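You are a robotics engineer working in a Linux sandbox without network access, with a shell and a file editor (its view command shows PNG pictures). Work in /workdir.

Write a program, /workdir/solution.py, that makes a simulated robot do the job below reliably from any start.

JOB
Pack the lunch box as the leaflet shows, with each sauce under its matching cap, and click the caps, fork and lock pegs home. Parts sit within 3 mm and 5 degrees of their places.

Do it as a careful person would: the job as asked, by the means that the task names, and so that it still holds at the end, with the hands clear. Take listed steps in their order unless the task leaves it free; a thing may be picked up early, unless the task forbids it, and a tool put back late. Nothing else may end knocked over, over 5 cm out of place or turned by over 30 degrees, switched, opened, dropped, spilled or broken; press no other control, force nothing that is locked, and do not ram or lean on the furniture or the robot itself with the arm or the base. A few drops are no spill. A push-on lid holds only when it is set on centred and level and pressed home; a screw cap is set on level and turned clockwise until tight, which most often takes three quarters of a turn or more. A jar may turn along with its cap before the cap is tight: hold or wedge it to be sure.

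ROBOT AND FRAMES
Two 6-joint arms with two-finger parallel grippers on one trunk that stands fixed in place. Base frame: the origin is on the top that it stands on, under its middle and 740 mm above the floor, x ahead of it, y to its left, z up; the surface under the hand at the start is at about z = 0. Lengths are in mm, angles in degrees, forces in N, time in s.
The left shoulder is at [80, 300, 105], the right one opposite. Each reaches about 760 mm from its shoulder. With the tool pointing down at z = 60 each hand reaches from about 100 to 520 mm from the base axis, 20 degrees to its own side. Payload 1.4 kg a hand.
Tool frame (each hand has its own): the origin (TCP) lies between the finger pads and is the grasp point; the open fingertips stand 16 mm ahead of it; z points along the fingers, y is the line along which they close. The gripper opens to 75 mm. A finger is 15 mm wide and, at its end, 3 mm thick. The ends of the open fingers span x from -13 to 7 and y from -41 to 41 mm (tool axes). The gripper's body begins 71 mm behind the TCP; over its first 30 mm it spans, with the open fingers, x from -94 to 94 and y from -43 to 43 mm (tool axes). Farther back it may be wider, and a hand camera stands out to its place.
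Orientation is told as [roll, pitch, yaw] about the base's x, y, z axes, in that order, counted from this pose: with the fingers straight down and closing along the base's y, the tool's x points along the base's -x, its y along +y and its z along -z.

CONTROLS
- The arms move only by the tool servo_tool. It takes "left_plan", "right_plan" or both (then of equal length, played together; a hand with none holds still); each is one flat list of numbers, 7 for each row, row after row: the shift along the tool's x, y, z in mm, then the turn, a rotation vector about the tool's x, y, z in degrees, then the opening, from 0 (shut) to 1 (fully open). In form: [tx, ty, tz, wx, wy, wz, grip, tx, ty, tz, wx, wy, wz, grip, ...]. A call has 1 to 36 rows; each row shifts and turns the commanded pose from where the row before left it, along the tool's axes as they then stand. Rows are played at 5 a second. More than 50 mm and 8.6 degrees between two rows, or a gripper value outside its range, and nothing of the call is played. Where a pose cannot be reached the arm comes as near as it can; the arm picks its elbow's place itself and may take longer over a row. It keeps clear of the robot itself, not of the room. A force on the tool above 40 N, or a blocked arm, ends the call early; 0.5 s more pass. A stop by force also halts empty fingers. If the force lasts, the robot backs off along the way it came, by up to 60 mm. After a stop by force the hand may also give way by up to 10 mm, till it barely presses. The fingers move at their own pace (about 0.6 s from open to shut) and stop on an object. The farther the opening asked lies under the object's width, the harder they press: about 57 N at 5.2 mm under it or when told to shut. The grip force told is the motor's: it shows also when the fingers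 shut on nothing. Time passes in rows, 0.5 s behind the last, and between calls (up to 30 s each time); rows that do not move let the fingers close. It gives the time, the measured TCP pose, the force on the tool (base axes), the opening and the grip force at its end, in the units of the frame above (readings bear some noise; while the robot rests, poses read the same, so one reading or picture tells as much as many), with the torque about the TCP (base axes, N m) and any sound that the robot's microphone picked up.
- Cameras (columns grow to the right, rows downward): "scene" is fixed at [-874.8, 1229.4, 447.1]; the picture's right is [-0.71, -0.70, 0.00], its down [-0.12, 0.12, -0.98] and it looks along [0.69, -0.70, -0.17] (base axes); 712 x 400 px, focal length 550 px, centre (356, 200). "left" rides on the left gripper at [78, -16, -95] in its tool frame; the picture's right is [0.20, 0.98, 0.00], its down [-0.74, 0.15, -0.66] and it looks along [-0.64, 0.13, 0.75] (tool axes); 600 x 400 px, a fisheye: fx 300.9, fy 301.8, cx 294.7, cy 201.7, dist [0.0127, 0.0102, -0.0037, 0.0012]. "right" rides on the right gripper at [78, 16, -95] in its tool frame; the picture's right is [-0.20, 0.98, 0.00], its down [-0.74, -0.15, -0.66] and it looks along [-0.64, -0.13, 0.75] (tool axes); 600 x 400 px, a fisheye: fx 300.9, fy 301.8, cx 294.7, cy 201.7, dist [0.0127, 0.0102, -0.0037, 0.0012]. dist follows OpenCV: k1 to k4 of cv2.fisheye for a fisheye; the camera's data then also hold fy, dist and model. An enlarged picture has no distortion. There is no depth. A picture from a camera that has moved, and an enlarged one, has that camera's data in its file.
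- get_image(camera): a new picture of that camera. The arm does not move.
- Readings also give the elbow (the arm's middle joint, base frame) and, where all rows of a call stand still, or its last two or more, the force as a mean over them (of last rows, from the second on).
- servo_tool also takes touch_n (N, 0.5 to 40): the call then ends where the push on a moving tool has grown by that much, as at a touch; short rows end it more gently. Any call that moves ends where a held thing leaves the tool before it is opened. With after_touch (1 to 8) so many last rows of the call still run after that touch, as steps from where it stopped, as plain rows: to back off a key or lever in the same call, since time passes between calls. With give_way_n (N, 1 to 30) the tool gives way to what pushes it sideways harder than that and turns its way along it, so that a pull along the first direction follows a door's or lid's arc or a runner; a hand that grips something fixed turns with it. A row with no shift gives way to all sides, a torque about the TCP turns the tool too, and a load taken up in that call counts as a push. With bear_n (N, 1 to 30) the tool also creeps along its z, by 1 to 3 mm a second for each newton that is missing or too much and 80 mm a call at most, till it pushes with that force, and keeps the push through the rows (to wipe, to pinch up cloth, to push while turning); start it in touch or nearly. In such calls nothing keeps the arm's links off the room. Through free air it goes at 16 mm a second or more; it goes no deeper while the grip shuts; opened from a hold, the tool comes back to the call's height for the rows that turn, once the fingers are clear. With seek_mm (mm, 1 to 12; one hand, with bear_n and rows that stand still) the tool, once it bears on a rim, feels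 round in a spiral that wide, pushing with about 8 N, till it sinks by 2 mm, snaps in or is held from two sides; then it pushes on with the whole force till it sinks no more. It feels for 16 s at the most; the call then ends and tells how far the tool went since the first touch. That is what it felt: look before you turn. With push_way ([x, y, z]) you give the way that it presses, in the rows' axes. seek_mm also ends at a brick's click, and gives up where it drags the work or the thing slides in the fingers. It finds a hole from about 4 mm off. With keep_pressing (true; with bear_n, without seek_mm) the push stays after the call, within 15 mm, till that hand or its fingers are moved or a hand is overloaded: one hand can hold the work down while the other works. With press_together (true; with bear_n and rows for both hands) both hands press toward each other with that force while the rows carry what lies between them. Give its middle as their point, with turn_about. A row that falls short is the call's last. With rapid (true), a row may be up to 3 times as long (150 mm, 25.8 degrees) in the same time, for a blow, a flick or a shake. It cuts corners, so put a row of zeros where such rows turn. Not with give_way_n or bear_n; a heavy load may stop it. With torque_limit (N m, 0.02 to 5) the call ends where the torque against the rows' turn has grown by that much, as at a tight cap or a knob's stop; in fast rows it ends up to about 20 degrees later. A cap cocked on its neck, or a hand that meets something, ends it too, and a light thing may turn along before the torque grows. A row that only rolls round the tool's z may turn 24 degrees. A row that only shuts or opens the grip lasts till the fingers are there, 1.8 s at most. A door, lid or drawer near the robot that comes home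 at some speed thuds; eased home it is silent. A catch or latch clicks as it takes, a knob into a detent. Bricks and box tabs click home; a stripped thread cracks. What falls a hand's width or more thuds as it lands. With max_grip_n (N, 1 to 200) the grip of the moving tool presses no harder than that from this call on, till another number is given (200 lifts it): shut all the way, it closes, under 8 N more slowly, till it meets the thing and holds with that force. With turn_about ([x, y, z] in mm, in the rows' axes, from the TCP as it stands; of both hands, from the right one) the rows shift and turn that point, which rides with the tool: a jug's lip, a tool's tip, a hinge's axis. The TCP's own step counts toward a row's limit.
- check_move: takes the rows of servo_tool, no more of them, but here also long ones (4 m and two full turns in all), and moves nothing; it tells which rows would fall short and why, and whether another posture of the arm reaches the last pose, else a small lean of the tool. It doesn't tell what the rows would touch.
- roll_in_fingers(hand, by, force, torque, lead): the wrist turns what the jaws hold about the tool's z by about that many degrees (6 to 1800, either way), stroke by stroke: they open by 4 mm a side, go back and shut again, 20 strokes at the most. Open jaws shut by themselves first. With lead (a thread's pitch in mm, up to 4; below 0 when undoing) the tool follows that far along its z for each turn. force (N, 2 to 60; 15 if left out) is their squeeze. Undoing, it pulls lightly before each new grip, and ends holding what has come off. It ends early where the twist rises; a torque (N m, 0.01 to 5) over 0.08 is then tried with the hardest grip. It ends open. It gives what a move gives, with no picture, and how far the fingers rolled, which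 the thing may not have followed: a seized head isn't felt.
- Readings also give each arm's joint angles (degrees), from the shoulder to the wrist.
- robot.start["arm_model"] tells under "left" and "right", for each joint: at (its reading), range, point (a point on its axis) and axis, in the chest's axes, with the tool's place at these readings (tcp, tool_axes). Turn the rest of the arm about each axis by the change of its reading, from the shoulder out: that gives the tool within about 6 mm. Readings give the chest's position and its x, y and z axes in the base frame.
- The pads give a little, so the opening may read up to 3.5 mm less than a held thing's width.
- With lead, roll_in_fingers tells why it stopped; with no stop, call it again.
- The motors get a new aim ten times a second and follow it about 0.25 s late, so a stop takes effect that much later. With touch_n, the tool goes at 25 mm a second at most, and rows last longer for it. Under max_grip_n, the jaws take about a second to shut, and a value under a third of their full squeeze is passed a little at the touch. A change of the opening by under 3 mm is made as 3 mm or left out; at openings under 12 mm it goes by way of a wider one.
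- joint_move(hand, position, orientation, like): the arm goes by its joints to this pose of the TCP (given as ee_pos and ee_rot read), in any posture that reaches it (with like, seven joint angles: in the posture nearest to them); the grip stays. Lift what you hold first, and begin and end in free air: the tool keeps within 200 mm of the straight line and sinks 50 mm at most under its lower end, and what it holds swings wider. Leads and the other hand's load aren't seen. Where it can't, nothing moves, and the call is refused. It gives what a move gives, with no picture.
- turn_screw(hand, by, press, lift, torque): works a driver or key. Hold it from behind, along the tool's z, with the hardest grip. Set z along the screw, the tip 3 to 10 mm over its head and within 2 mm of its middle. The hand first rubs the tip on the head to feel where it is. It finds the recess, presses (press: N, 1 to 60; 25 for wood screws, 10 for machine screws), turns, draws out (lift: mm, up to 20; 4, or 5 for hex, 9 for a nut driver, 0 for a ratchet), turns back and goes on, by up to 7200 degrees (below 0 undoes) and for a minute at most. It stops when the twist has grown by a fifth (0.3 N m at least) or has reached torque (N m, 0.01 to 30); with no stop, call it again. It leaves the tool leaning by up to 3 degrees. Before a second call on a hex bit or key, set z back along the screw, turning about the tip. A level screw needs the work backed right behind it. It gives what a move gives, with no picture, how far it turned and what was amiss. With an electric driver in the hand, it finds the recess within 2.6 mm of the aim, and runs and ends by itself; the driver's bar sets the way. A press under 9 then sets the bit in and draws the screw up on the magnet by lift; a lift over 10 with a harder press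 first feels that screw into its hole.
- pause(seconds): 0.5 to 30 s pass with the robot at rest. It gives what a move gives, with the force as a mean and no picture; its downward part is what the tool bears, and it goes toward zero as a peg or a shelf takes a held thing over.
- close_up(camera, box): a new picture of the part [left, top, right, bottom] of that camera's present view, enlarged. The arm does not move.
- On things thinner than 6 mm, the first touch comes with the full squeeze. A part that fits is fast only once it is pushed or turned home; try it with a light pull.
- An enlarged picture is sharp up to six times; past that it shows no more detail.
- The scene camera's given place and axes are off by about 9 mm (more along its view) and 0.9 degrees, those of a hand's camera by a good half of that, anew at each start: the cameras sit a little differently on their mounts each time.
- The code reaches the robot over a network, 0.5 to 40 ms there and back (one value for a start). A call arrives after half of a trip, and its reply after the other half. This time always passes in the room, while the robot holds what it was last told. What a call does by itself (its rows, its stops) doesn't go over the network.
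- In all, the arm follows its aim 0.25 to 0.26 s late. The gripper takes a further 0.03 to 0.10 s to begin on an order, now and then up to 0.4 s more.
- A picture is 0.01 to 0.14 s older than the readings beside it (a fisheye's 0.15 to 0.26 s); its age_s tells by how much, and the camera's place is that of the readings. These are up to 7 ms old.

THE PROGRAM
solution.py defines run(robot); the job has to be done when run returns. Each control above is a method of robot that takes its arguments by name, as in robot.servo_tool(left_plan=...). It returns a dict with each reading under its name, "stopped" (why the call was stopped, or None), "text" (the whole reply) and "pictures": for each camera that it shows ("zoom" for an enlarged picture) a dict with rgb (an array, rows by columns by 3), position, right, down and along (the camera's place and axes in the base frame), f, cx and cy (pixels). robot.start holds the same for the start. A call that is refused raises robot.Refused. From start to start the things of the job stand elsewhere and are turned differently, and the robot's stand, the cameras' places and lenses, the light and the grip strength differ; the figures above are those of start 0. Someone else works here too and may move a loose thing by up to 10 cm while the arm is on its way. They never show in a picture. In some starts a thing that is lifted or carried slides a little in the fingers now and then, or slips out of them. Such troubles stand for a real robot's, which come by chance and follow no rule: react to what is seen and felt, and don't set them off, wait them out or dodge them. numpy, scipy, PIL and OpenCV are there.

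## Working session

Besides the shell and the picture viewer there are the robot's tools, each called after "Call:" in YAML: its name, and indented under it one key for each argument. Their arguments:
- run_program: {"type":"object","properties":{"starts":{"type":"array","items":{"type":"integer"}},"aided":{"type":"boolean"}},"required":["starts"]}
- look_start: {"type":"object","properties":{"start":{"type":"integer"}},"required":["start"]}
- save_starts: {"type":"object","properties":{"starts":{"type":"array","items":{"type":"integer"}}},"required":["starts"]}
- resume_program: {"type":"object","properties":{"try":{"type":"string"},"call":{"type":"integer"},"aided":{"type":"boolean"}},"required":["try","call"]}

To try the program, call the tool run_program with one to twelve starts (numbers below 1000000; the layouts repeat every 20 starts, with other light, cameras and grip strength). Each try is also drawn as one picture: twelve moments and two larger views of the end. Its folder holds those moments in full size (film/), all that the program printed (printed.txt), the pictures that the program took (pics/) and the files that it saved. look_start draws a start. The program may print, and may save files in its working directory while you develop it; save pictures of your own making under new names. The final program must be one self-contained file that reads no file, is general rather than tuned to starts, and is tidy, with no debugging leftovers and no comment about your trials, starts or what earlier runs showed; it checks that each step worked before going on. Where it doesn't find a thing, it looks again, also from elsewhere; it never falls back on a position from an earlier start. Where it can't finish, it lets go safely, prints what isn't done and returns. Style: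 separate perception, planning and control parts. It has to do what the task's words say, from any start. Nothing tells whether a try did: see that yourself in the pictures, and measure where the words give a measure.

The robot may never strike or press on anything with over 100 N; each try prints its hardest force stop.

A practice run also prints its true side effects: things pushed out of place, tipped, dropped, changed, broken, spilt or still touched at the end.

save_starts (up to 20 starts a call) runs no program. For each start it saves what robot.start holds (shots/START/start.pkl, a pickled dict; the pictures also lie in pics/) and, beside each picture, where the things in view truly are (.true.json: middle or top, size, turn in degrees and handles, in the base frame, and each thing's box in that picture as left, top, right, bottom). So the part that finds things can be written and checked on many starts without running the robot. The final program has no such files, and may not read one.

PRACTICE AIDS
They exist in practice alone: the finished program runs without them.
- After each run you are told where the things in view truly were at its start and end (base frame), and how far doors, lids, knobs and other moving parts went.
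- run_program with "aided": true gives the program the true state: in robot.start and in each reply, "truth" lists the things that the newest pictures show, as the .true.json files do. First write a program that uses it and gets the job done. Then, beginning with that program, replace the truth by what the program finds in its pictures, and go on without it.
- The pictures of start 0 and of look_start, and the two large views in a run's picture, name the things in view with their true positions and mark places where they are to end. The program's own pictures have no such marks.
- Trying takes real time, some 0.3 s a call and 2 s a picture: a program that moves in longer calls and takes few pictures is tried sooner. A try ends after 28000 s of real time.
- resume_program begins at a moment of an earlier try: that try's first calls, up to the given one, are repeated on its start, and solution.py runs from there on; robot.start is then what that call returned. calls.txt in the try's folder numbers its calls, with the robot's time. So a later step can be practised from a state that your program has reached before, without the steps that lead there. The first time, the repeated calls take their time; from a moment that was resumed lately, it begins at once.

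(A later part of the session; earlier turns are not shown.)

```bash
cd /workdir && grep -A22 "fork@" runs/048_start27/trace.txt | cut -c1-200 | head -40; echo; grep -A50 "fork@" runs/048_start28/trace.txt | cut -c1-200; echo;  grep -A30 "lid@" runs/048_start23/trace.txt | cut -c1-200; cat dev/inb.py | head -5
```

```text
[12@528] fork@537 right 0.98/272 yaw -73 lean 0 roll -0 w 11.2 F 25.9
  see@542 0.89/124 0.96/480 0.96/480 chg [0.8 -0.4 0.5 -0.5 -1.4 0.4] off [-1.4 -1.7 28.9 -0.6 -1.8 -0.2]
  see@551 0.97/140 0.95/478 0.95/478 chg [1.9 -0.4 -1.2 -0.2 -1.2 0.2] off [1.7 0.2 6.6 0.1 -1.2 0.2]
  see@557 0.90/129 0.96/485 0.96/485 chg [0.0 -0.1 -0.3 -0.0 -0.0 0.0] off [0.6 -0.6 9.2 0.1 0.1 0.1]
  see@561 0.95/135 0.96/479 0.96/479 chg [-0.0 -0.1 -0.3 -0.1 0.0 -0.0] off [0.1 0.3 7.8 0.1 0.1 -0.0]
  down@565 [-0.6 -0.6 -1.3 -0.2 0.1 -0.1] F [-0.1, -0.3, -0.4] 
  set@570 fork True 0.95/271 [2.7 -1.2 0.6] 
  press@579 8 z 100.5 F [1.2, 0.2, 7.6] 
  press@580 14 z 99.3 F [0.1, 0.1, 14.3] 
  press@581 20 z 98.1 F [-0.2, 1.1, 21.7] 
  press@582 24 z 96.3 F [0.0, 1.3, 25.2] 
  press@583 28 z 91.8 F [0.2, -0.6, 27.9] 
  set@588 fork True 0.85/282 [2.2 1.0 1.1] 
  press@596 8 z 100.7 F [0.8, -0.3, 7.0] 
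  press@597 14 z 99.9 F [0.4, 0.7, 14.4] 
  press@598 20 z 98.7 F [0.4, 0.5, 19.8] 
  press@599 24 z 96.6 F [0.2, 0.8, 24.8] 
  press@600 28 z 92.3 F [0.4, 1.5, 28.8] 
  set@603 fork True 0.88/291 [2.4 1.0 1.3] 
[13@603] lock peg@614 left 1.00/61 yaw -90 lean 11 roll -0 w 16.5 F 52.2
  see@618 0.95/34 1.00/374 1.00/374 chg [0.1 0.2 0.8 0.3 -0.1 -0.0] off [-1.8 -0.9 47.3 -0.7 -0.2 -0.2]
  see@624 1.00/36 0.95/346 0.95/346 chg [0.0 0.2 0.2 0.3 -0.1 -0.0] off [-0.2 0.0 19.6 0.1 -0.0 0.0]
  down@628 [0.1 -0.1 6.3 0.2 0.1 -0.1] F [-0.1, 0.7, 6.8] 

[12@531] fork@539 right 0.93/310 yaw 86 lean -0 roll 0 w 11.3 F 26.0
  see@543 0.97/241 0.96/562 0.96/562 chg [-0.3 0.1 -0.7 0.3 -0.3 -0.2] off [-1.1 -2.2 31.5 -0.0 -0.3 0.1]
  see@549 0.95/234 0.96/541 0.96/541 chg [-0.1 0.1 -0.1 0.4 0.1 0.0] off [-0.4 0.7 9.7 -0.1 0.3 0.1]
  see@553 0.96/238 0.96/525 0.96/525 chg [-0.0 0.1 -0.3 0.3 -0.0 0.0] off [0.2 -0.2 9.9 -0.2 0.1 0.1]
  down@555 [0.0 -0.1 -0.5 -0.1 0.1 -0.2] F [0.2, 1.5, 1.4] 
  set@560 fork True 0.96/310 [0.3 0.8 0.9] 
  press@568 8 z 101.0 F [0.0, 0.5, 8.3] 
  press@569 14 z 100.0 F [0.2, 0.1, 15.7] 
  press@570 20 z 98.1 F [1.6, 1.2, 21.1] snap
  set@573 fork True 0.86/286 [0.8 0.5 0.7] CLICK
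[13@573] lock peg@586 left 1.00/61 yaw -60 lean 18 roll -0 w 16.5 F 41.8
  see@589 0.95/39 0.95/355 0.95/355 chg [-0.3 -0.3 -1.3 0.3 0.0 0.0] off [-4.1 2.5 48.6 0.4 0.4 0.0]
  see@599 0.90/34 0.93/336 0.93/336 chg [0.0 -0.2 -0.1 -0.1 -0.0 -0.0] off [0.8 0.2 20.5 0.3 0.1 0.0]
  see@603 1.00/37 0.93/332 0.93/332 chg [0.0 -0.1 -0.1 0.0 -0.0 -0.0] off [0.2 -0.0 19.4 -0.0 -0.1 -0.0]
  down@608 [-0.9 0.8 16.6 0.3 0.2 0.1] F [-0.5, -0.4, 7.0] 
  see@609 0.95/35 0.95/333 0.95/333 chg [0.1 -0.2 -0.1 0.0 0.0 -0.0] off [-0.9 0.9 16.7 0.3 0.2 0.0]
TROUBLE@609 the lock peg does not go in
[13@612]   see@614 1.00/37 0.99/384 0.99/384 chg [0.1 -0.1 -0.2 0.1 0.1 -0.0] off [-0.3 1.0 47.3 -0.1 -0.3 0.1]
  see@622 0.94/32 0.98/365 0.98/365 chg [0.1 -0.1 -0.1 -0.0 0.0 -0.0] off [0.1 -0.3 18.8 -0.0 -0.0 -0.1]
  down@627 [-0.4 1.5 16.8 0.5 0.3 -0.1] F [0.2, -1.3, 3.1] 
  see@628 1.00/37 0.98/351 0.98/351 chg [0.0 -0.1 -0.1 -0.3 -0.0 -0.0] off [-0.5 1.0 16.8 0.8 0.2 -0.0]
TROUBLE@628 the lock peg does not go in
[13@631]   see@633 1.00/34 1.00/377 1.00/377 chg [0.1 -0.1 -0.1 0.2 0.0 -0.0] off [-0.2 1.4 49.6 0.4 0.1 -0.1]
  see@641 0.95/34 0.97/361 0.97/361 chg [0.0 -0.1 -0.1 0.0 0.1 -0.0] off [-0.2 -0.2 18.5 -0.0 0.1 -0.0]
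  down@643 [-0.4 0.5 16.0 0.5 0.4 -0.0] F [0.1, 0.1, 5.2] 
  see@644 1.00/34 0.98/357 0.98/357 chg [0.0 -0.1 -0.1 -0.1 0.0 -0.0] off [-0.5 0.6 16.4 0.5 0.3 -0.2]
TROUBLE@644 the lock peg does not go in
[13@647]   see@649 1.00/36 0.99/386 0.99/386 chg [0.0 -0.0 -0.0 0.2 0.2 -0.0] off [0.3 1.3 48.3 -0.1 -0.0 -0.1]
  see@656 0.95/34 0.99/373 0.99/373 chg [0.0 -0.0 -0.1 0.2 0.1 -0.0] off [-0.9 -0.5 20.7 -0.0 0.0 -0.1]
  see@662 1.00/36 0.98/360 0.98/360 chg [0.0 0.0 -0.0 -0.1 -0.0 -0.0] off [-0.8 0.5 19.0 0.1 0.1 0.1]
  see@668 1.00/36 0.98/346 0.98/346 chg [-0.1 -0.1 -0.0 -0.1 0.1 -0.0] off [0.5 -1.2 19.1 -0.2 -0.2 0.0]
  down@677 [-0.1 0.3 6.5 0.6 0.5 0.2] F [0.8, 0.4, 7.4] 
  press@678 8 z 95.9 F [0.0, 1.4, 9.2] 
  press@679 14 z 90.3 F [-1.4, -0.1, 12.6] snap
  set@684 lock peg True 0.96/55 [0.3 0.5 0.2] CLICK
[14@684] lock peg@695 left 1.00/57 yaw -75 lean 8 roll 1 w 16.5 F 49.6
  see@698 0.95/34 0.88/588 0.88/588 chg [-0.2 -0.0 -0.2 0.3 0.0 -0.0] off [1.9 0.4 49.8 -0.1 -0.3 0.2]
  see@705 0.89/30 0.88/479 0.88/479 chg [-0.0 0.1 0.0 0.2 0.0 0.0] off [-0.4 -0.4 20.0 -0.2 0.2 -0.2]
  down@711 [0.7 0.5 8.6 0.1 -0.0 -0.0] F [0.1, -0.8, 6.9] 
  press@712 8 z 96.1 F [0.6, 0.0, 8.5] 
  press@713 14 z 90.9 F [-0.5, 0.7, 12.6] snap
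  set@718 lock peg True 1.00/57 [0.8 0.7 1.4] CLICK
  set@719 fork True 0.94/276 [0.5 0.1 0.4] CLICK
  set@720 lock peg True 1.00/49 [0.5 0.1 0.4] CLICK
  set@721 lock peg True 1.00/59 [0.8 0.8 1.9] CLICK
wall 1019 cpu 55 {'servo_tool': 763, 'get_image': 187}

[11@515] lid@528 right 0.92/669 yaw -81 lean 6 roll -0 w 14.4 F 43.6
  see@532 0.94/431 0.79/26 0.79/26 chg [0.0 0.0 1.8 0.2 -0.0 -0.1] off [-1.0 -1.8 19.5 0.7 -0.1 -0.4]
  see@536 0.94/411 1.00/42 1.00/42 chg [0.0 0.0 -0.1 -0.0 0.0 -0.0] off [-0.1 0.7 10.8 0.2 0.2 0.1]
  down@542 [-0.1 -0.5 0.6 -0.2 -0.1 0.0] F [0.5, 0.1, 1.5] 
  set@547 lid True 1.00/478 [0.0 0.3 0.1] 
[12@547] fork@556 right 0.82/184 yaw -81 lean -35 roll -0 w 11.4 F 26.3 -> [280 -416 4] tilt 0 yaw 90 lean -35 roll 0
[12@566]   locate@569 1 m 291 n 1 [281 -416 10] 1
  locate@573 3 m 905 n 3 [281 -416 10] 2
found fork@573 [281 -416 10] 2 true [272 -415 10] 0
fork@581 right 0.84/270 yaw -90 lean -1 roll -4 w 11.4 F 27.2
  see@584 0.97/233 0.99/569 0.99/569 chg [0.4 -0.5 3.2 -1.6 -1.0 0.0] off [1.0 -4.4 33.9 -1.7 -1.1 0.1]
  see@591 0.97/231 0.96/535 0.96/535 chg [-0.1 -0.0 -0.1 -0.8 0.1 0.1] off [0.8 0.3 9.1 0.2 -0.0 0.2]
  see@594 0.97/235 0.94/523 0.94/523 chg [-0.1 -0.0 -0.3 -0.8 0.2 0.2] off [0.1 0.5 9.1 -0.0 -0.0 0.1]
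  down@598 [0.9 -0.4 2.3 -0.2 -0.3 -0.0] F [1.1, 0.8, 5.1] 
  set@603 fork True 0.96/297 [0.4 1.7 1.1] 
  press@611 8 z 103.1 F [0.1, 0.1, 8.6] 
  press@612 14 z 102.3 F [-0.4, -0.6, 16.1] 
  press@613 20 z 100.9 F [-0.8, 0.2, 21.7] snap
  set@616 fork True 0.86/280 [0.3 -0.4 0.4] CLICK
[13@616] lock peg@626 left 1.00/60 yaw -15 lean 18 roll 0 w 16.7 F 42.1
  see@630 1.00/35 0.94/580 0.94/580 chg [-0.0 0.0 0.3 0.1 0.1 -0.0] off [-2.8 -1.2 50.4 0.3 0.4 0.1]
  see@637 1.00/33 0.90/465 0.90/465 chg [-0.1 0.0 0.1 0.1 0.0 0.0] off [0.4 0.2 18.2 0.0 -0.1 -0.2]
  down@643 [-0.5 0.1 6.5 0.3 0.6 -0.0] F [-0.7, -1.9, 5.5] 
  press@644 8 z 94.7 F [0.3, 0.2, 6.0] 
  press@645 14 z 91.7 F [0.8, 0.8, 13.2] 
  press@646 20 z 87.0 F [-0.5, -0.5, 17.8] snap
  set@651 lock peg True 1.00/59 [0.2 0.3 0.2] CLICK
[14@651] lock peg@660 left 1.00/59 yaw -105 lean 11 roll -0 w 16.3 F 43.5
  see@663 1.00/38 0.96/539 0.96/539 chg [-0.1 -0.0 0.9 0.1 0.1 -0.0] off [1.0 -1.6 51.7 -0.2 -0.3 -0.0]
  see@670 0.90/33 0.90/471 0.90/471 chg [0.0 0.3 0.2 0.2 -0.1 -0.0] off [-1.6 -0.3 20.3 -0.2 0.4 0.3]
  see@676 0.95/35 0.89/461 0.89/461 chg [0.0 0.3 0.2 0.2 -0.1 0.0] off [0.2 0.3 17.7 -0.0 -0.0 -0.1]
"""inb.py RUN name a b: true and estimated pose in the box's frame"""
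from v import *
R=Run(sys.argv[1]);P={i:k for i,a,k in R.N if a[0]=='send'}
for i in range(int(sys.argv[3]),int(sys.argv[4])+1):
    n,kw,r=R.L[i];tr=r.get('truth') or []
```

```bash
cd /workdir && cat src/e_plan.py
```

```text
# ======================================================================================
# Planning: the leaflet
# ======================================================================================

PAD = pose((0, 0, 10))  # the middle of the pads' contact, in the tool's axes
LEANS = (0, 6, 12, 18, -6)  # of the tool about its closing line; above zero the camera sinks


@dataclass(eq=False)
class Grasp:
    """Ways for one hand to hold a part that is so wide between the fingers."""
    hand: Hand
    holds: np.ndarray  # poses of the tool in the part's axes
    width: float
    rises: tuple = (0,)  # how far above its seat the part may be let go; none if it must be taken anew for that
    shallow: bool = False  # whether the fingertips rest on the part

    def only(self, hold):
        return replace(self, holds=hold[None])


@dataclass(eq=False)
class Step:
    """How one part is held and where the leaflet puts it."""
    kind: Kind
    hand: str
    grip: tuple  # where the pads take it, in its own axes
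    width: float
    squeeze: float
    onto: Kind
    seat: np.ndarray  # its final pose, in the axes of what it goes onto
    guide: float  # how far above its seat it first comes between guides
    push: float = 0.0  # the force that clicks it home
    proud: float = 3.8  # how far above its seat it may come to rest before it is let go or pushed
    shut: float = 0.0  # the opening asked to hold it; a soft thing is squeezed no further
    tilts: tuple = (0,)  # turns about its length at which it may be set down
    jiggle: tuple = ()  # shifts (x, y) that take it off the rim of a shallow pocket
    guided: bool = True  # whether its seat centres it
    part: Thing = None
    host: Thing = None
    grasp: Grasp = None  # how it was last taken
    spot: np.ndarray = None  # where it is to be put down for another grasp, if anywhere
    goal: np.ndarray = None  # the pose, like seat, that it is brought to
    misses: int = 0
    clicked: bool = False

    @property
    def pushed_in_fingers(self):
        return 0 < 2 * self.push < self.squeeze

    def tool(self, rise, shift=(0, 0)):
        """The tool's pose at which the held part is so far above and beside its goal."""
        return lifted(self.host.pose @ pose((*shift, 0)) @ self.goal @ inverse(self.part.local), rise)

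    def offset(self):
        """How the part is shifted and turned from its goal, in the host's axes."""
        there = inverse(self.host.pose) @ self.part.pose
        return np.r_[there[:3, 3] - self.goal[:3, 3], turn_of(there[:3, :3] @ self.goal[:3, :3].T)]

    def nearest_seat(self):
        """The seat, with the part the same way round as it is now."""
        there = inverse(self.host.pose) @ self.part.pose
        return max(self.seat @ spins(self.kind), key=lambda seat: np.trace(inverse(seat) @ there))

    def error(self):
        """How far the part is beside and above its seat, and how far it is turned or tilted."""
        miss = six_of(inverse(self.host.pose @ self.nearest_seat()) @ self.part.pose)
        return np.linalg.norm(miss[:2]), miss[2], np.linalg.norm(miss[3:6 if self.kind.period else 5])

    def in_seat(self):
        beside, above, turned = self.error()
        if self.jiggle:  # one end may be on the pocket's rim
            top = extent(self.kind.shape.corners, inverse(self.host.pose @ self.seat) @ self.part.pose)[1]
            return beside < 2.6 and top < self.kind.shape.height + 3
        return beside < (2.6 if self.guided else 2.0) and above < 2.6 and turned < 6

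    def presume_seated(self, doubt):
        """Takes the part to be in its seat."""
        self.part.reset(self.host, self.nearest_seat(), np.multiply(doubt, (1, 1, 1, 1, 1, bool(self.kind.period))))

    def over_seat(self):
        """Whether a push from above is all that the part may still need."""
        beside, above, turned = self.error()
        return beside < 3 and above < max(self.proud, self.guide - 10) + 2 and turned < 15


def leaflet_steps(ring_colours):
    """The leaflet's steps in order, for a box whose three rings are marked with these colours."""
    steps = [Step(ICE_PACK, "left", (0, 0, 12), 30, 25, BOX, flat_pose(0, 42, 4), 6.5, proud=2.5, tilts=(0, 4, 7),
                  jiggle=((0, 4), (5, 0), (-5, 0), (1, -5))),
             Step(WRAP, "left", (0, 0, 16), 36, 5, BOX, flat_pose(0, 42, 20), 2, shut=31.3, tilts=(0, 4, 7),
                  guided=False),
             Step(LONG_DIVIDER, "left", (0, 0, 45), 12, 30, BOX, flat_pose(0, 5, 4), 62, proud=42),
             Step(SHORT_DIVIDER, "left", (0, 0, 45), 12, 30, BOX, flat_pose(53, -34.5, 4, 90), 62, proud=42)]
    steps += [Step(POTS[colour], "left", (0, 0, 33), 36, 18, BOX, flat_pose(*ring, 4), 10)
              for colour, ring in zip(ring_colours, POT_RINGS)]
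    steps += [Step(CAPS[colour], "right", (0, 0, 8.5), 41, 15, POTS[colour], flat_pose(0, 0, 36), 8.5, 15, 4.5)
              for colour in ring_colours]
    steps += [Step(SHAKER, "left", (0, 0, 41), 21, 15, BOX, flat_pose(75, -36, 4), 12),
              Step(LID, "right", (0, 4, 20), 14, 50, BOX, LID_SEAT, 7),
              Step(FORK, "right", (-7.7, 0, 11), 12, 30, CLOSED_BOX, flat_pose(7.7, -42, 75.3), 5, 15, 4.5)]
    return steps + [Step(PEG, "left", (0, 0, 24.5), 18, 50, CLOSED_BOX, flat_pose(0, y, 56), 14.8, 15, 12.5)
                    for y in (88, -88)]


def spins(kind):
    """The turns about its upright axis that leave a thing of this kind the same."""
    return np.array([flat_pose(0, 0, 0, yaw) for yaw in np.arange(0, 360, kind.period or 15)])


def holds_at(grip, yaws, leans):
    """Tool poses that take a thing at the point grip, in the thing's axes."""
    return np.array([pose(grip, turn((0, 0, yaw)) @ turn((0, -lean, 0))) @ DOWN @ inverse(PAD)
                     for lean in leans for yaw in yaws])


def usual_grasp(step, hand):
    return Grasp(hand, holds_at(step.grip, (0, 180) if step.kind.period == 360 else (0,), LEANS), step.width)


def awkward_grasp(step, hand):
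    """Holds for a part that has fallen."""
    if step.kind in DIVIDERS:  # by the ends of the handle, which stands out from the plate
        leans = np.array([-90, -60, -55, -50, -45, -40, 40, 45, 50, 55, 60, 90])
        out = np.sign(leans) * (1.8 + 6 * np.abs(np.sin(np.radians(leans))) + 4.7 * np.cos(np.radians(leans)))
        holds = [holds_at((0, -y, 43), (90,), (lean,))[0] for lean, y in zip(leans, out)]
        return Grasp(hand, np.array(holds), 29.5, (0, 18, 24, 30, 36), shallow=True)
    if step.kind.period:
        return Grasp(hand, holds_at(step.grip, (0, 180), (-35, -20, 28, 40)), step.width, ())
    leans = [sign * lean for sign in BOTH for lean in (20, 30, 40, 45, 50, 60, 75, 90, 110, 130, 135, 140, 160, 180)]
    middle = step.kind.shape.mark[1] if step.kind is PEG else step.kind.shape.height / 2
    heights = middle + (step.grip[2] - middle) * np.clip(1.6 * np.cos(np.radians(leans)), -1, 1)
    holds = [holds_at((0, 0, z), (0,), (lean,))[0] for lean, z in zip(leans, heights)]
    return Grasp(hand, np.array(holds), step.width, ())


# ======================================================================================
# Planning: taking and placing
# ======================================================================================

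MAST = (Shape([lathe([(65, 0), (65, 600)])]), np.eye(4))
TABLE = (Shape([block(-900, 900, -900, 900, -200, 0)]), np.eye(4))
FRONT_EDGE = 470  # the leaflet stands beyond this x
# Merits: of what cannot be done, of the least worth trying, of what will do without more ado, and of the best.
UNFIT, POOREST, FAIR, BEST = -9.0, -0.7, 0.3, 1.44


def body_margin(hand, tools, angles):
    """How far the fingers and the camera stay from the robot's mast, the arm's own foot and the other arm's side."""
    points = np.c_[(0, 0, 10, 1), (-80, 0, -50, 1), camera_mount(hand.side)[:, 3]]
    tip, heel, camera = np.moveaxis((inverse(hand.root) @ tools @ points)[..., :3, :], -1, 0)
    gaps = [(tip, 106), (heel, 92), (camera, 48), (tip - shoulder(hand.side), 85)]
    gaps = [np.linalg.norm(gap[..., :2], axis=-1) - least for gap, least in gaps]
    near, from_foot = (gaps[-1] < 170) & ~np.isnan(angles).any(-1), np.full(gaps[-1].shape, np.inf)
    from_foot[near] = foot_margin(hand.side, angles[near])
    return np.min(gaps + [from_foot] + [hand.side * point[..., 1] + 205 for point in (tip, heel, camera)], axis=0)


def reach_margin(hand, tools):
    """By about how many degrees the joints stay inside their ranges, and the arm off the robot, at each tool pose."""
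    angles = hand.angles_for(tools)
    margins = np.minimum(angles - JOINT_RANGE[:, 0], JOINT_RANGE[:, 1] - angles)
    margins[..., 2] = np.minimum(margins[..., 2], angles[..., 2] - 25)
    return np.minimum(np.nan_to_num(margins.min(-1), nan=-90), 0.5 * body_margin(hand, tools, angles))


def clearance(points, frames, obstacles, enough=6.0):
    """How far the points stay from the obstacles, (shape, pose) each, for each pose that carries them."""
    poses, span = frames.reshape(-1, 4, 4), np.linalg.norm(points, axis=1).max()
    least = np.full(len(poses), enough)
    for shape, frame in obstacles:
        close = np.nonzero(outside(shape, frame, poses[:, :2, 3]) < span + enough)[0]
        for some in np.array_split(close, len(close) // 500 + 1):
            relative = inverse(frame) @ poses[some]
            cloud = points @ np.swapaxes(relative[:, :3, :3], 1, 2) + relative[:, None, :3, 3]
            owner, point = np.nonzero(cloud[..., 2] < shape.height + enough)
            cloud = cloud[owner, point]
            for solid in shape.bulk:
                near = ((cloud > solid.corners.min(0) - enough) & (cloud < solid.corners.max(0) + enough)).all(-1)
                np.minimum.at(least, some[owner[near]], solid.distance(cloud[near]))
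    return least.reshape(frames.shape[:-2])


def headroom(obstacles, place=None):
    """A height at which things pass over the obstacles, or over those near a place."""
    return 14 + max([50] + [extent(shape.corners, frame)[1] for shape, frame in obstacles
                            if place is None or outside(shape, frame, place[:2]) < 90])


def rate(hand, tools, lift, room):
    """Rates tool poses by reach, there and lifted, and by the room for the hand; below zero they will not do."""
    margin = np.minimum(reach_margin(hand, tools), reach_margin(hand, lifted(tools, lift)))
    by_reach, by_room = np.minimum((margin - 2) / 10, 1.2), np.minimum((room + 1) / 5, 1.2)
    front = (tools[..., 0, :] @ np.c_[(-94, 0, -53, 1), (100, 0, -104, 1), (-85, 0, -166, 1)]).max(-1)
    merits = np.minimum(by_reach, by_room) + 0.1 * (by_reach + by_room) - 0.005 * (front - FRONT_EDGE).clip(0)
    for failed in hand.failures:
        near = np.linalg.norm((tools - failed)[..., :3, 3], axis=-1) < 40
        merits -= 0.3 * (near & (np.einsum("...ij,ij", tools[..., :3, :3], failed[:3, :3]) > 2.8))
    return merits


def weaker(one, other):
    """The merit of two things that both have to work."""
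    return np.minimum(one, other) + 0.075 * (np.maximum(one, other) - BEST)


def rate_picks(world, part, frame, grasp):
    """For each hold on a part at this pose: the best spin of the part to take it at, and the merit of that."""
    obstacles, variants = world.obstacles(part) + [TABLE], spins(part.kind)
    tools = frame @ variants @ grasp.holds[:, None]
    room = clearance(hand_points(grasp.width + 12), tools, obstacles)
    merits = rate(grasp.hand, tools, max(headroom(obstacles, frame[:3, 3]) - frame[2, 3], 45), room)
    merits -= 3 * (tools[..., 2, 2] + 0.55).clip(0) + 0.5 * np.abs(tools[..., 2, 1])
    return variants[merits.argmax(1)], merits.max(1)


def goals_for(step, grasp):
    """The poses in the host's axes that the part may be brought to, those at which it is let go, and their costs."""
    half = np.abs(step.kind.shape.corners[:, 1]).max() * (step.kind is not WRAP)
    away = half * np.array([0, 0.2, 1])  # keeps the lower edge off the floor and off the pocket's rim
    tilted = {tilt: pose(away * np.sin(np.radians(tilt)), turn((tilt, 0, 0))) for tilt in step.tilts}
    options = [(step.seat @ tilted[tilt] @ spin, rise, 0.01 * (tilt + rise))
               for tilt in step.tilts for spin in spins(step.kind) for rise in grasp.rises]
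    goals, rises, costs = (np.array(column) for column in zip(*options))
    return goals, np.array([lifted(goal, rise) for goal, rise in zip(goals, rises)]), costs


def rate_places(world, step, grasp):
    """For each hold: the best goal for the part, how far above that it is let go, and the merit."""
    goals, releases, costs = goals_for(step, grasp)
    obstacles, seat = world.obstacles(step.part), (step.host.pose @ step.seat)[:3, 3]
    tools = step.host.pose @ releases @ grasp.holds[:, None]
    room = clearance(hand_points(grasp.width + 5), tools, obstacles)
    merits = rate(grasp.hand, tools, headroom(obstacles, seat) - seat[2] - min(grasp.rises), room) - costs
    best = merits.argmax(1)
    return goals[best], (releases - goals)[best, 2, 3], merits.max(1)


def ways_to_rest(part):
    """The turns from upright at which the part may be put down."""
    if part.kind in DIVIDERS:
        return [(84, 0, 0)] + [(0, 0, 0)] * part.held
    return [(0, 0, 0)] + [(0, 90, 0)] * (not part.kind.period and (part.kind.hollow or bool(tilt_of(part.pose) > 20)))


def free_spots(world, part):
    """Poses at which the part can rest clear of everything, one array for each way of resting."""
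    kind, obstacles = part.kind, world.obstacles(part) + [MAST]
    places = np.mgrid[150:411:26, -416:417:26].reshape(2, -1).T
    places = level(places, world.floor(places))
    for way in ways_to_rest(part):
        rest = resting(kind.shape, turn(way))
        low, high = carry(rest, kind.shape.corners).min(0) - 6, carry(rest, kind.shape.corners).max(0) + 6
        xs, ys = (np.linspace(a, b + 1, int((b - a) / 10) + 1) for a, b in zip(low[:2], high[:2]))
        plot = np.array(list(itertools.product(xs, ys, (7, 60))))
        yaws = range(0, 360, 15) if kind.period or any(way) else (0,)
        frames = np.array([flat_pose(*place, yaw) for place in places for yaw in yaws])
        frames = frames[clearance(plot, frames, obstacles) >= 6]
        if len(frames):
            yield frames[np.random.default_rng(0).permutation(len(frames))[:900]] @ rest


def rate_spots(world, part, spots, grasp):
    """The merit of each hold at each of these poses of the part, which differ only in place and yaw."""
    relative = spins(part.kind) @ grasp.holds[:, None]
    points, tools = hand_points(grasp.width + 12), spots[0] @ relative
    above_floor = extent(points, tools)[0] - extent(part.kind.shape.corners, spots[0])[0]
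    hold, spin = np.nonzero((np.abs(tools[..., 2, 1]) < 0.1) & (above_floor > 0) & (tools[..., 2, 2] < -0.55))
    tools = spots[:, None] @ relative[hold, spin]
    spot, way = np.nonzero(rate(grasp.hand, tools, 70, 6) > FAIR)
    room = np.minimum(clearance(points, tools[spot, way], world.obstacles(part)), above_floor[hold, spin][way])
    merits = np.full((len(spots), len(grasp.holds)), UNFIT)
    np.maximum.at(merits, (spot, hold[way]), rate(grasp.hand, tools[spot, way], 70, room))
    return merits


def plan_pick(world, step):
    """How to take the part, and the pose at which to put it down for another grasp first (or None)."""
    part = step.part
    grasps = [usual_grasp(step, world.hands[step.hand])]
    for widened in (False, True):
        if widened:
            grasps = [make(step, hand) for make in (usual_grasp, awkward_grasp) for hand in world.hands.values()]
        ways = [grasp.only(hold) for grasp in grasps for hold in grasp.holds]
        turned, picks = map(np.concatenate, zip(*[rate_picks(world, part, part.pose, grasp) for grasp in grasps]))
        onward = np.concatenate([rate_places(world, step, grasp)[2] if grasp.rises else np.full(len(grasp.holds), UNFIT)
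                                 for grasp in grasps])
        merits = weaker(picks, onward) - 0.15 * np.abs([way.holds[0, 2, 0] for way in ways])
        options = [(merits.max(), merits.argmax(), None)]
        if merits.max() > FAIR:
            break
    else:
        options += plan_regrasps(world, part, grasps, picks, onward)
    merit, best, spot = max(options, key=lambda option: option[0])
    if merit < POOREST:
        raise Stuck(f"the {part.name} lies where the fingers cannot take it")
    way = ways[best]
    if spot is not None:
        spot = spot @ rate_picks(world, part, spot, way)[0][0] @ inverse(turned[best])
    return way.only(turned[best] @ way.holds[0]), spot


def plan_regrasps(world, part, grasps, picks, onward):
    """The best (merit, hold, first spot) for putting the part down once, twice and so on, on its way to its seat."""
    groups, options = list(free_spots(world, part)), []
    if groups:
        spots = np.concatenate(groups)
        there = np.block([[rate_spots(world, part, group, grasp) for grasp in grasps] for group in groups])
        for count in range(1, 5):
            via = weaker(there, weaker(there, onward).max(1)[:, None])
            onward = via.max(0)
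            best = weaker(picks, onward).argmax()
            options.append((weaker(picks, onward)[best] - 0.12 * count, best, spots[via[:, best].argmax()]))
    return options


def plan_put_down(world, part, grasp):
    """Any pose at which the held part can be left."""
    grasp = grasp.only(inverse(part.local))
    rated = [(rate_spots(world, part, spots, grasp)[:, 0], spots) for spots in free_spots(world, part)]
    options = [(merits.max(), spots[merits.argmax()]) for merits, spots in rated if merits.max() > 0]
    if not options:
        raise Stuck(f"there is no place to put the {part.name} down")
    spot = max(options, key=lambda option: option[0])[1]
    return spot @ rate_picks(world, part, spot, grasp)[0][0]


def plan_reach(world, part, grasp):
    """The roll of the hold and the opening that bring the fingers round the part, between what is next to it."""
    options = [(0, 12)] + [(roll, 8) for roll in (0, 4, -4, 7, -7, 10, -10, 14, -14) if not grasp.shallow]
    options = [(PAD @ pose(axes=turn((roll, 0, 0))) @ inverse(PAD), grasp.width + spare) for roll, spare in options]
    rooms = [clearance(hand_points(opening), part.pose @ grasp.holds @ roll, world.obstacles(part), 1.0)[0]
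             for roll, opening in options]
    return options[np.argmax(rooms) if max(rooms) > 0 else 0]


def plan_tamp(world, step, hand):
    """The tool's pose, in the part's axes, at which the shut fingertips touch the middle of its top."""
    holds = holds_at((*step.grip[:2], step.kind.shape.height + 6), range(0, 360, 15), LEANS)
    tools = step.part.pose @ holds
    turns = np.abs([wrap(yaw_of(tool) - yaw_of(hand.tool.pose)) for tool in tools])
    merits = rate(hand, tools, 45, clearance(hand_points(0), tools, world.obstacles(step.part)))
    return holds[(merits - 0.5 * np.abs(holds[:, 2, 0]) - 0.001 * turns).argmax()]


# ======================================================================================
# Planning: where the box stands, and the arms' ways
# ======================================================================================


def box_is_clear(world, box, frames, gap=12.0):
    """Whether the box keeps clear of everything around it at each of these poses."""
    corners = rounded(-95, 95, -75, 75, 10)
    rim = level(np.r_[np.linspace(corners, np.roll(corners, 1, 0), 8).reshape(-1, 2), rounded(-15, 15, -99, 99, 0)], 8)
    around = [(thing.shape, thing.pose) for thing in world.others(box) if thing.parent is None] + [MAST]
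    cloud = rim @ np.swapaxes(frames[:, :2, :3], 1, 2) + frames[:, None, :2, 3]
    inside = [outside(box.shape, np.eye(4), (np.linalg.inv(frames) @ there[:, 3])[:, :2]) == 0 for _, there in around]
    clear = [outside(shape, there, cloud).min(1) > gap for shape, there in around]
    return np.all(clear, axis=0) & ~np.any(inside, axis=0)


def rate_box_poses(world, steps, todo, frames):
    """For each pose of the box, the merit of the hardest of the steps to do."""
    placed, worst, total = {BOX: np.eye(4), CLOSED_BOX: np.eye(4)}, np.full(len(frames), np.inf), 0
    obstacles = [(BOX.shape, np.eye(4))]
    for step in steps:
        host = placed[step.onto]
        if step in todo:
            grasp = (awkward_grasp if lies_flat(step) else usual_grasp)(step, world.hands[step.hand])
            picks = rate_picks(world, step.part, step.part.pose, grasp)[1]
            if not step.part.found or step.part.handled or picks.max() < FAIR:  # its grasp is still open
                picks[:] = BEST
            _, releases, costs = goals_for(step, grasp)
            tools = host @ releases @ grasp.holds[:, None]
            room = clearance(hand_points(grasp.width + 5), tools, obstacles)
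            hold, goal = np.nonzero(room >= min(room.max() - 2, 3))
            lift = headroom(obstacles) - (host @ step.seat)[2, 3]
            merits = rate(grasp.hand, frames[:, None] @ tools[hold, goal], lift, room[hold, goal]) - costs[goal]
            merits = np.minimum(merits, picks[hold]).max(1)
            worst, total = np.minimum(worst, merits), total + merits
        placed[step.kind] = host @ step.seat
        obstacles.append((step.kind.shape, host @ step.seat))
    return worst + 0.3 * total / len(todo)


def lies_flat(step):
    """Whether the step's part is a divider that can only be taken by the ends of its handle."""
    return step.kind in DIVIDERS and step.part.found and tilt_of(step.part.pose) > 45


def plan_box_pose(world, box, steps, todo):
    """Where the box should stand for both arms to reach into it."""
    if rate_box_poses(world, steps, todo, box.pose[None])[0] > 0.9:
        return box.pose
    frames = np.array([flat_pose(x, y, 0, yaw) for x in range(190, 291, 20) for y in range(-80, 121, 20)
                       for yaw in range(0, 360, 15)])
    frames = frames[box_is_clear(world, box, frames, 18)]
    if not len(frames):
        return box.pose
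    turns = np.abs([wrap(yaw_of(frame) - yaw_of(box.pose)) for frame in frames])
    return frames[(rate_box_poses(world, steps, todo, frames) - 0.0003 * turns).argmax()]


def slide(start, goal):
    """Poses on the table from start to goal, close together."""
    turned = wrap(yaw_of(goal) - yaw_of(start))
    count = int(max(np.linalg.norm(goal[:2, 3] - start[:2, 3]) / 10, abs(turned) / 4)) + 1
    return [flat_pose(*(start[:2, 3] + share * (goal[:2, 3] - start[:2, 3])), 0, yaw_of(start) + share * turned)
            for share in np.linspace(0, 1, count + 1)[1:]]


def plan_box_path(world, box, goal):
    """A way for the box to its goal; it is turned at a place where there is room for that."""
    start, best = box.pose, None
    spots = [goal[:2, 3], start[:2, 3]] + [(x, y) for x in (210, 250, 290, 330) for y in range(-120, 121, 20)]
    for spot in spots:
        before, after = flat_pose(*spot, 0, yaw_of(start)), flat_pose(*spot, 0, yaw_of(goal))
        path = np.array(slide(start, before) + slide(before, after) + slide(after, goal))
        cost = len(path) + 30 * (~box_is_clear(world, box, path)).sum() + 0.05 * max(spot[0] - 250, 0)
        if best is None or cost < best[0]:
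            best = cost, path
    return best[1]


def plan_drag(world, hands, box, path):
    """The hand, its hold on the box's wall or ear, its opening, and the part of the path that it can go."""
    grips = [((x, s * 73.5, 57), 0) for x in (-55, -35, 35, 60) for s in BOTH]
    grips += [((s * 93.5, y, 57), 90) for y in (-25, 35) for s in BOTH]
    grips, opening = ([((0, s * 91, 61), 90) for s in BOTH], 46) if box.kind is CLOSED_BOX else (grips, 24)
    chosen = np.concatenate([holds_at(grip, (yaw, yaw + 180), (0, 12)) for grip, yaw in grips])
    room = clearance(hand_points(opening - 4), box.pose @ chosen, world.obstacles())
    options = []
    for hand in hands:
        tools = np.r_[box.pose[None], path][:, None] @ chosen
        margin = np.minimum(reach_margin(hand, tools), reach_margin(hand, lifted(tools, 40)))
        fine = (margin > 6) & (hand.side * tools[..., 1, 3] > -130)
        steps = np.cumprod(fine, axis=0).sum(0) - 1
        for i, count in enumerate(steps):
            if count > 0 and room[i] > 2:
                merit = count + 0.1 * min(margin[:count + 1, i].min(), 20) + 0.5 * room[i]
                options.append((merit, hand.name, chosen[i], opening, path[:count]))
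    return max(options, key=lambda option: option[0])[1:] if options else None


def plan_view(hand, target, distance=230.0, avoid=()):
    """A tool pose from which the camera has target clear of the fingers, and not from the yaws to avoid."""
    aim = camera_mount(hand.side)[:3, 3] + np.array([-0.38, 0.1 * hand.side, 0.92]) * distance
    options = [(yaw, lean) for yaw in range(-180, 180, 15) for lean in (-10, 0, 10, 20, 30, 40)]
    tools = np.array([flat_pose(*target, yaw) @ pose(axes=turn((0, -lean, 0))) for yaw, lean in options])
    tools = tools @ DOWN @ pose(-aim)
    tools[:, 2, 3] = np.maximum(tools[:, 2, 3], 125)
    yaws, leans = np.array(options).T
    reach = np.linalg.norm(tools[:, :2, 3] - shoulder(hand.side)[:2], axis=1)
    merits = np.minimum(reach_margin(hand, tools), 8) - 0.08 * np.abs(leans) - 0.2 * (170 - reach).clip(0)
    merits -= 0.02 * np.abs(np.nan_to_num(hand.angles_for(tools)[:, 5])) + 0.2 * (tools[:, 0, 3] - 400).clip(0)
    for yaw in avoid:
        merits -= 6 * (np.abs(wrap(yaws - yaw)) < 50)
    return tools[merits.argmax()], yaws[merits.argmax()]


def straight(start, goal, count):
    change = six_of(inverse(start) @ goal)
    return np.array([start @ pose_of(share * change) for share in np.linspace(0, 1, count + 1)[1:]])


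def plan_travel(hand, goal, height, points):
    """Tool poses that raise these points of the tool to height, if the arm can, swing over and come down on goal."""
    start, first, last = hand.tool.pose, hand.joints.angles, hand.angles_for(goal)
    if np.isnan(last).any():
        raise Trouble(f"the {hand.name} arm cannot reach")
    count = int(np.abs(last - first).max() / 2) + 2
    tools = np.array([hand.tool_at(angles) for angles in np.linspace(first, last, count)])
    lowest = np.linspace(start[2, 3], goal[2, 3], count)
    for tool, low in zip(tools, lowest):
        tool[2, 3] = max(tool[2, 3] + height - extent(points, tool)[0], low)
        while tool[2, 3] > low and reach_margin(hand, tool) < 3:
            tool[2, 3] = max(tool[2, 3] - 3, low)
    return np.r_[straight(start, tools[0], 10), tools[1:], straight(tools[-1], goal, 10)]


def above(tool, distance):
    """The tool drawn back upward, square to its closing line."""
    way = (0, 0, 1) - tool[2, 1] * tool[:3, 1]
    return pose(distance * way / np.linalg.norm(way)) @ tool


def stand_off(world, tool):
    """The tool drawn back so far that the open fingers have room to narrow on their way down."""
    distances = np.arange(30, 101, 10)
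    tools = np.array([above(tool, distance) for distance in distances])
    room = clearance(hand_points(FULL_OPENING), tools, world.obstacles())
    return above(tool, distances[np.minimum(room, 3).argmax()] + 15)
```

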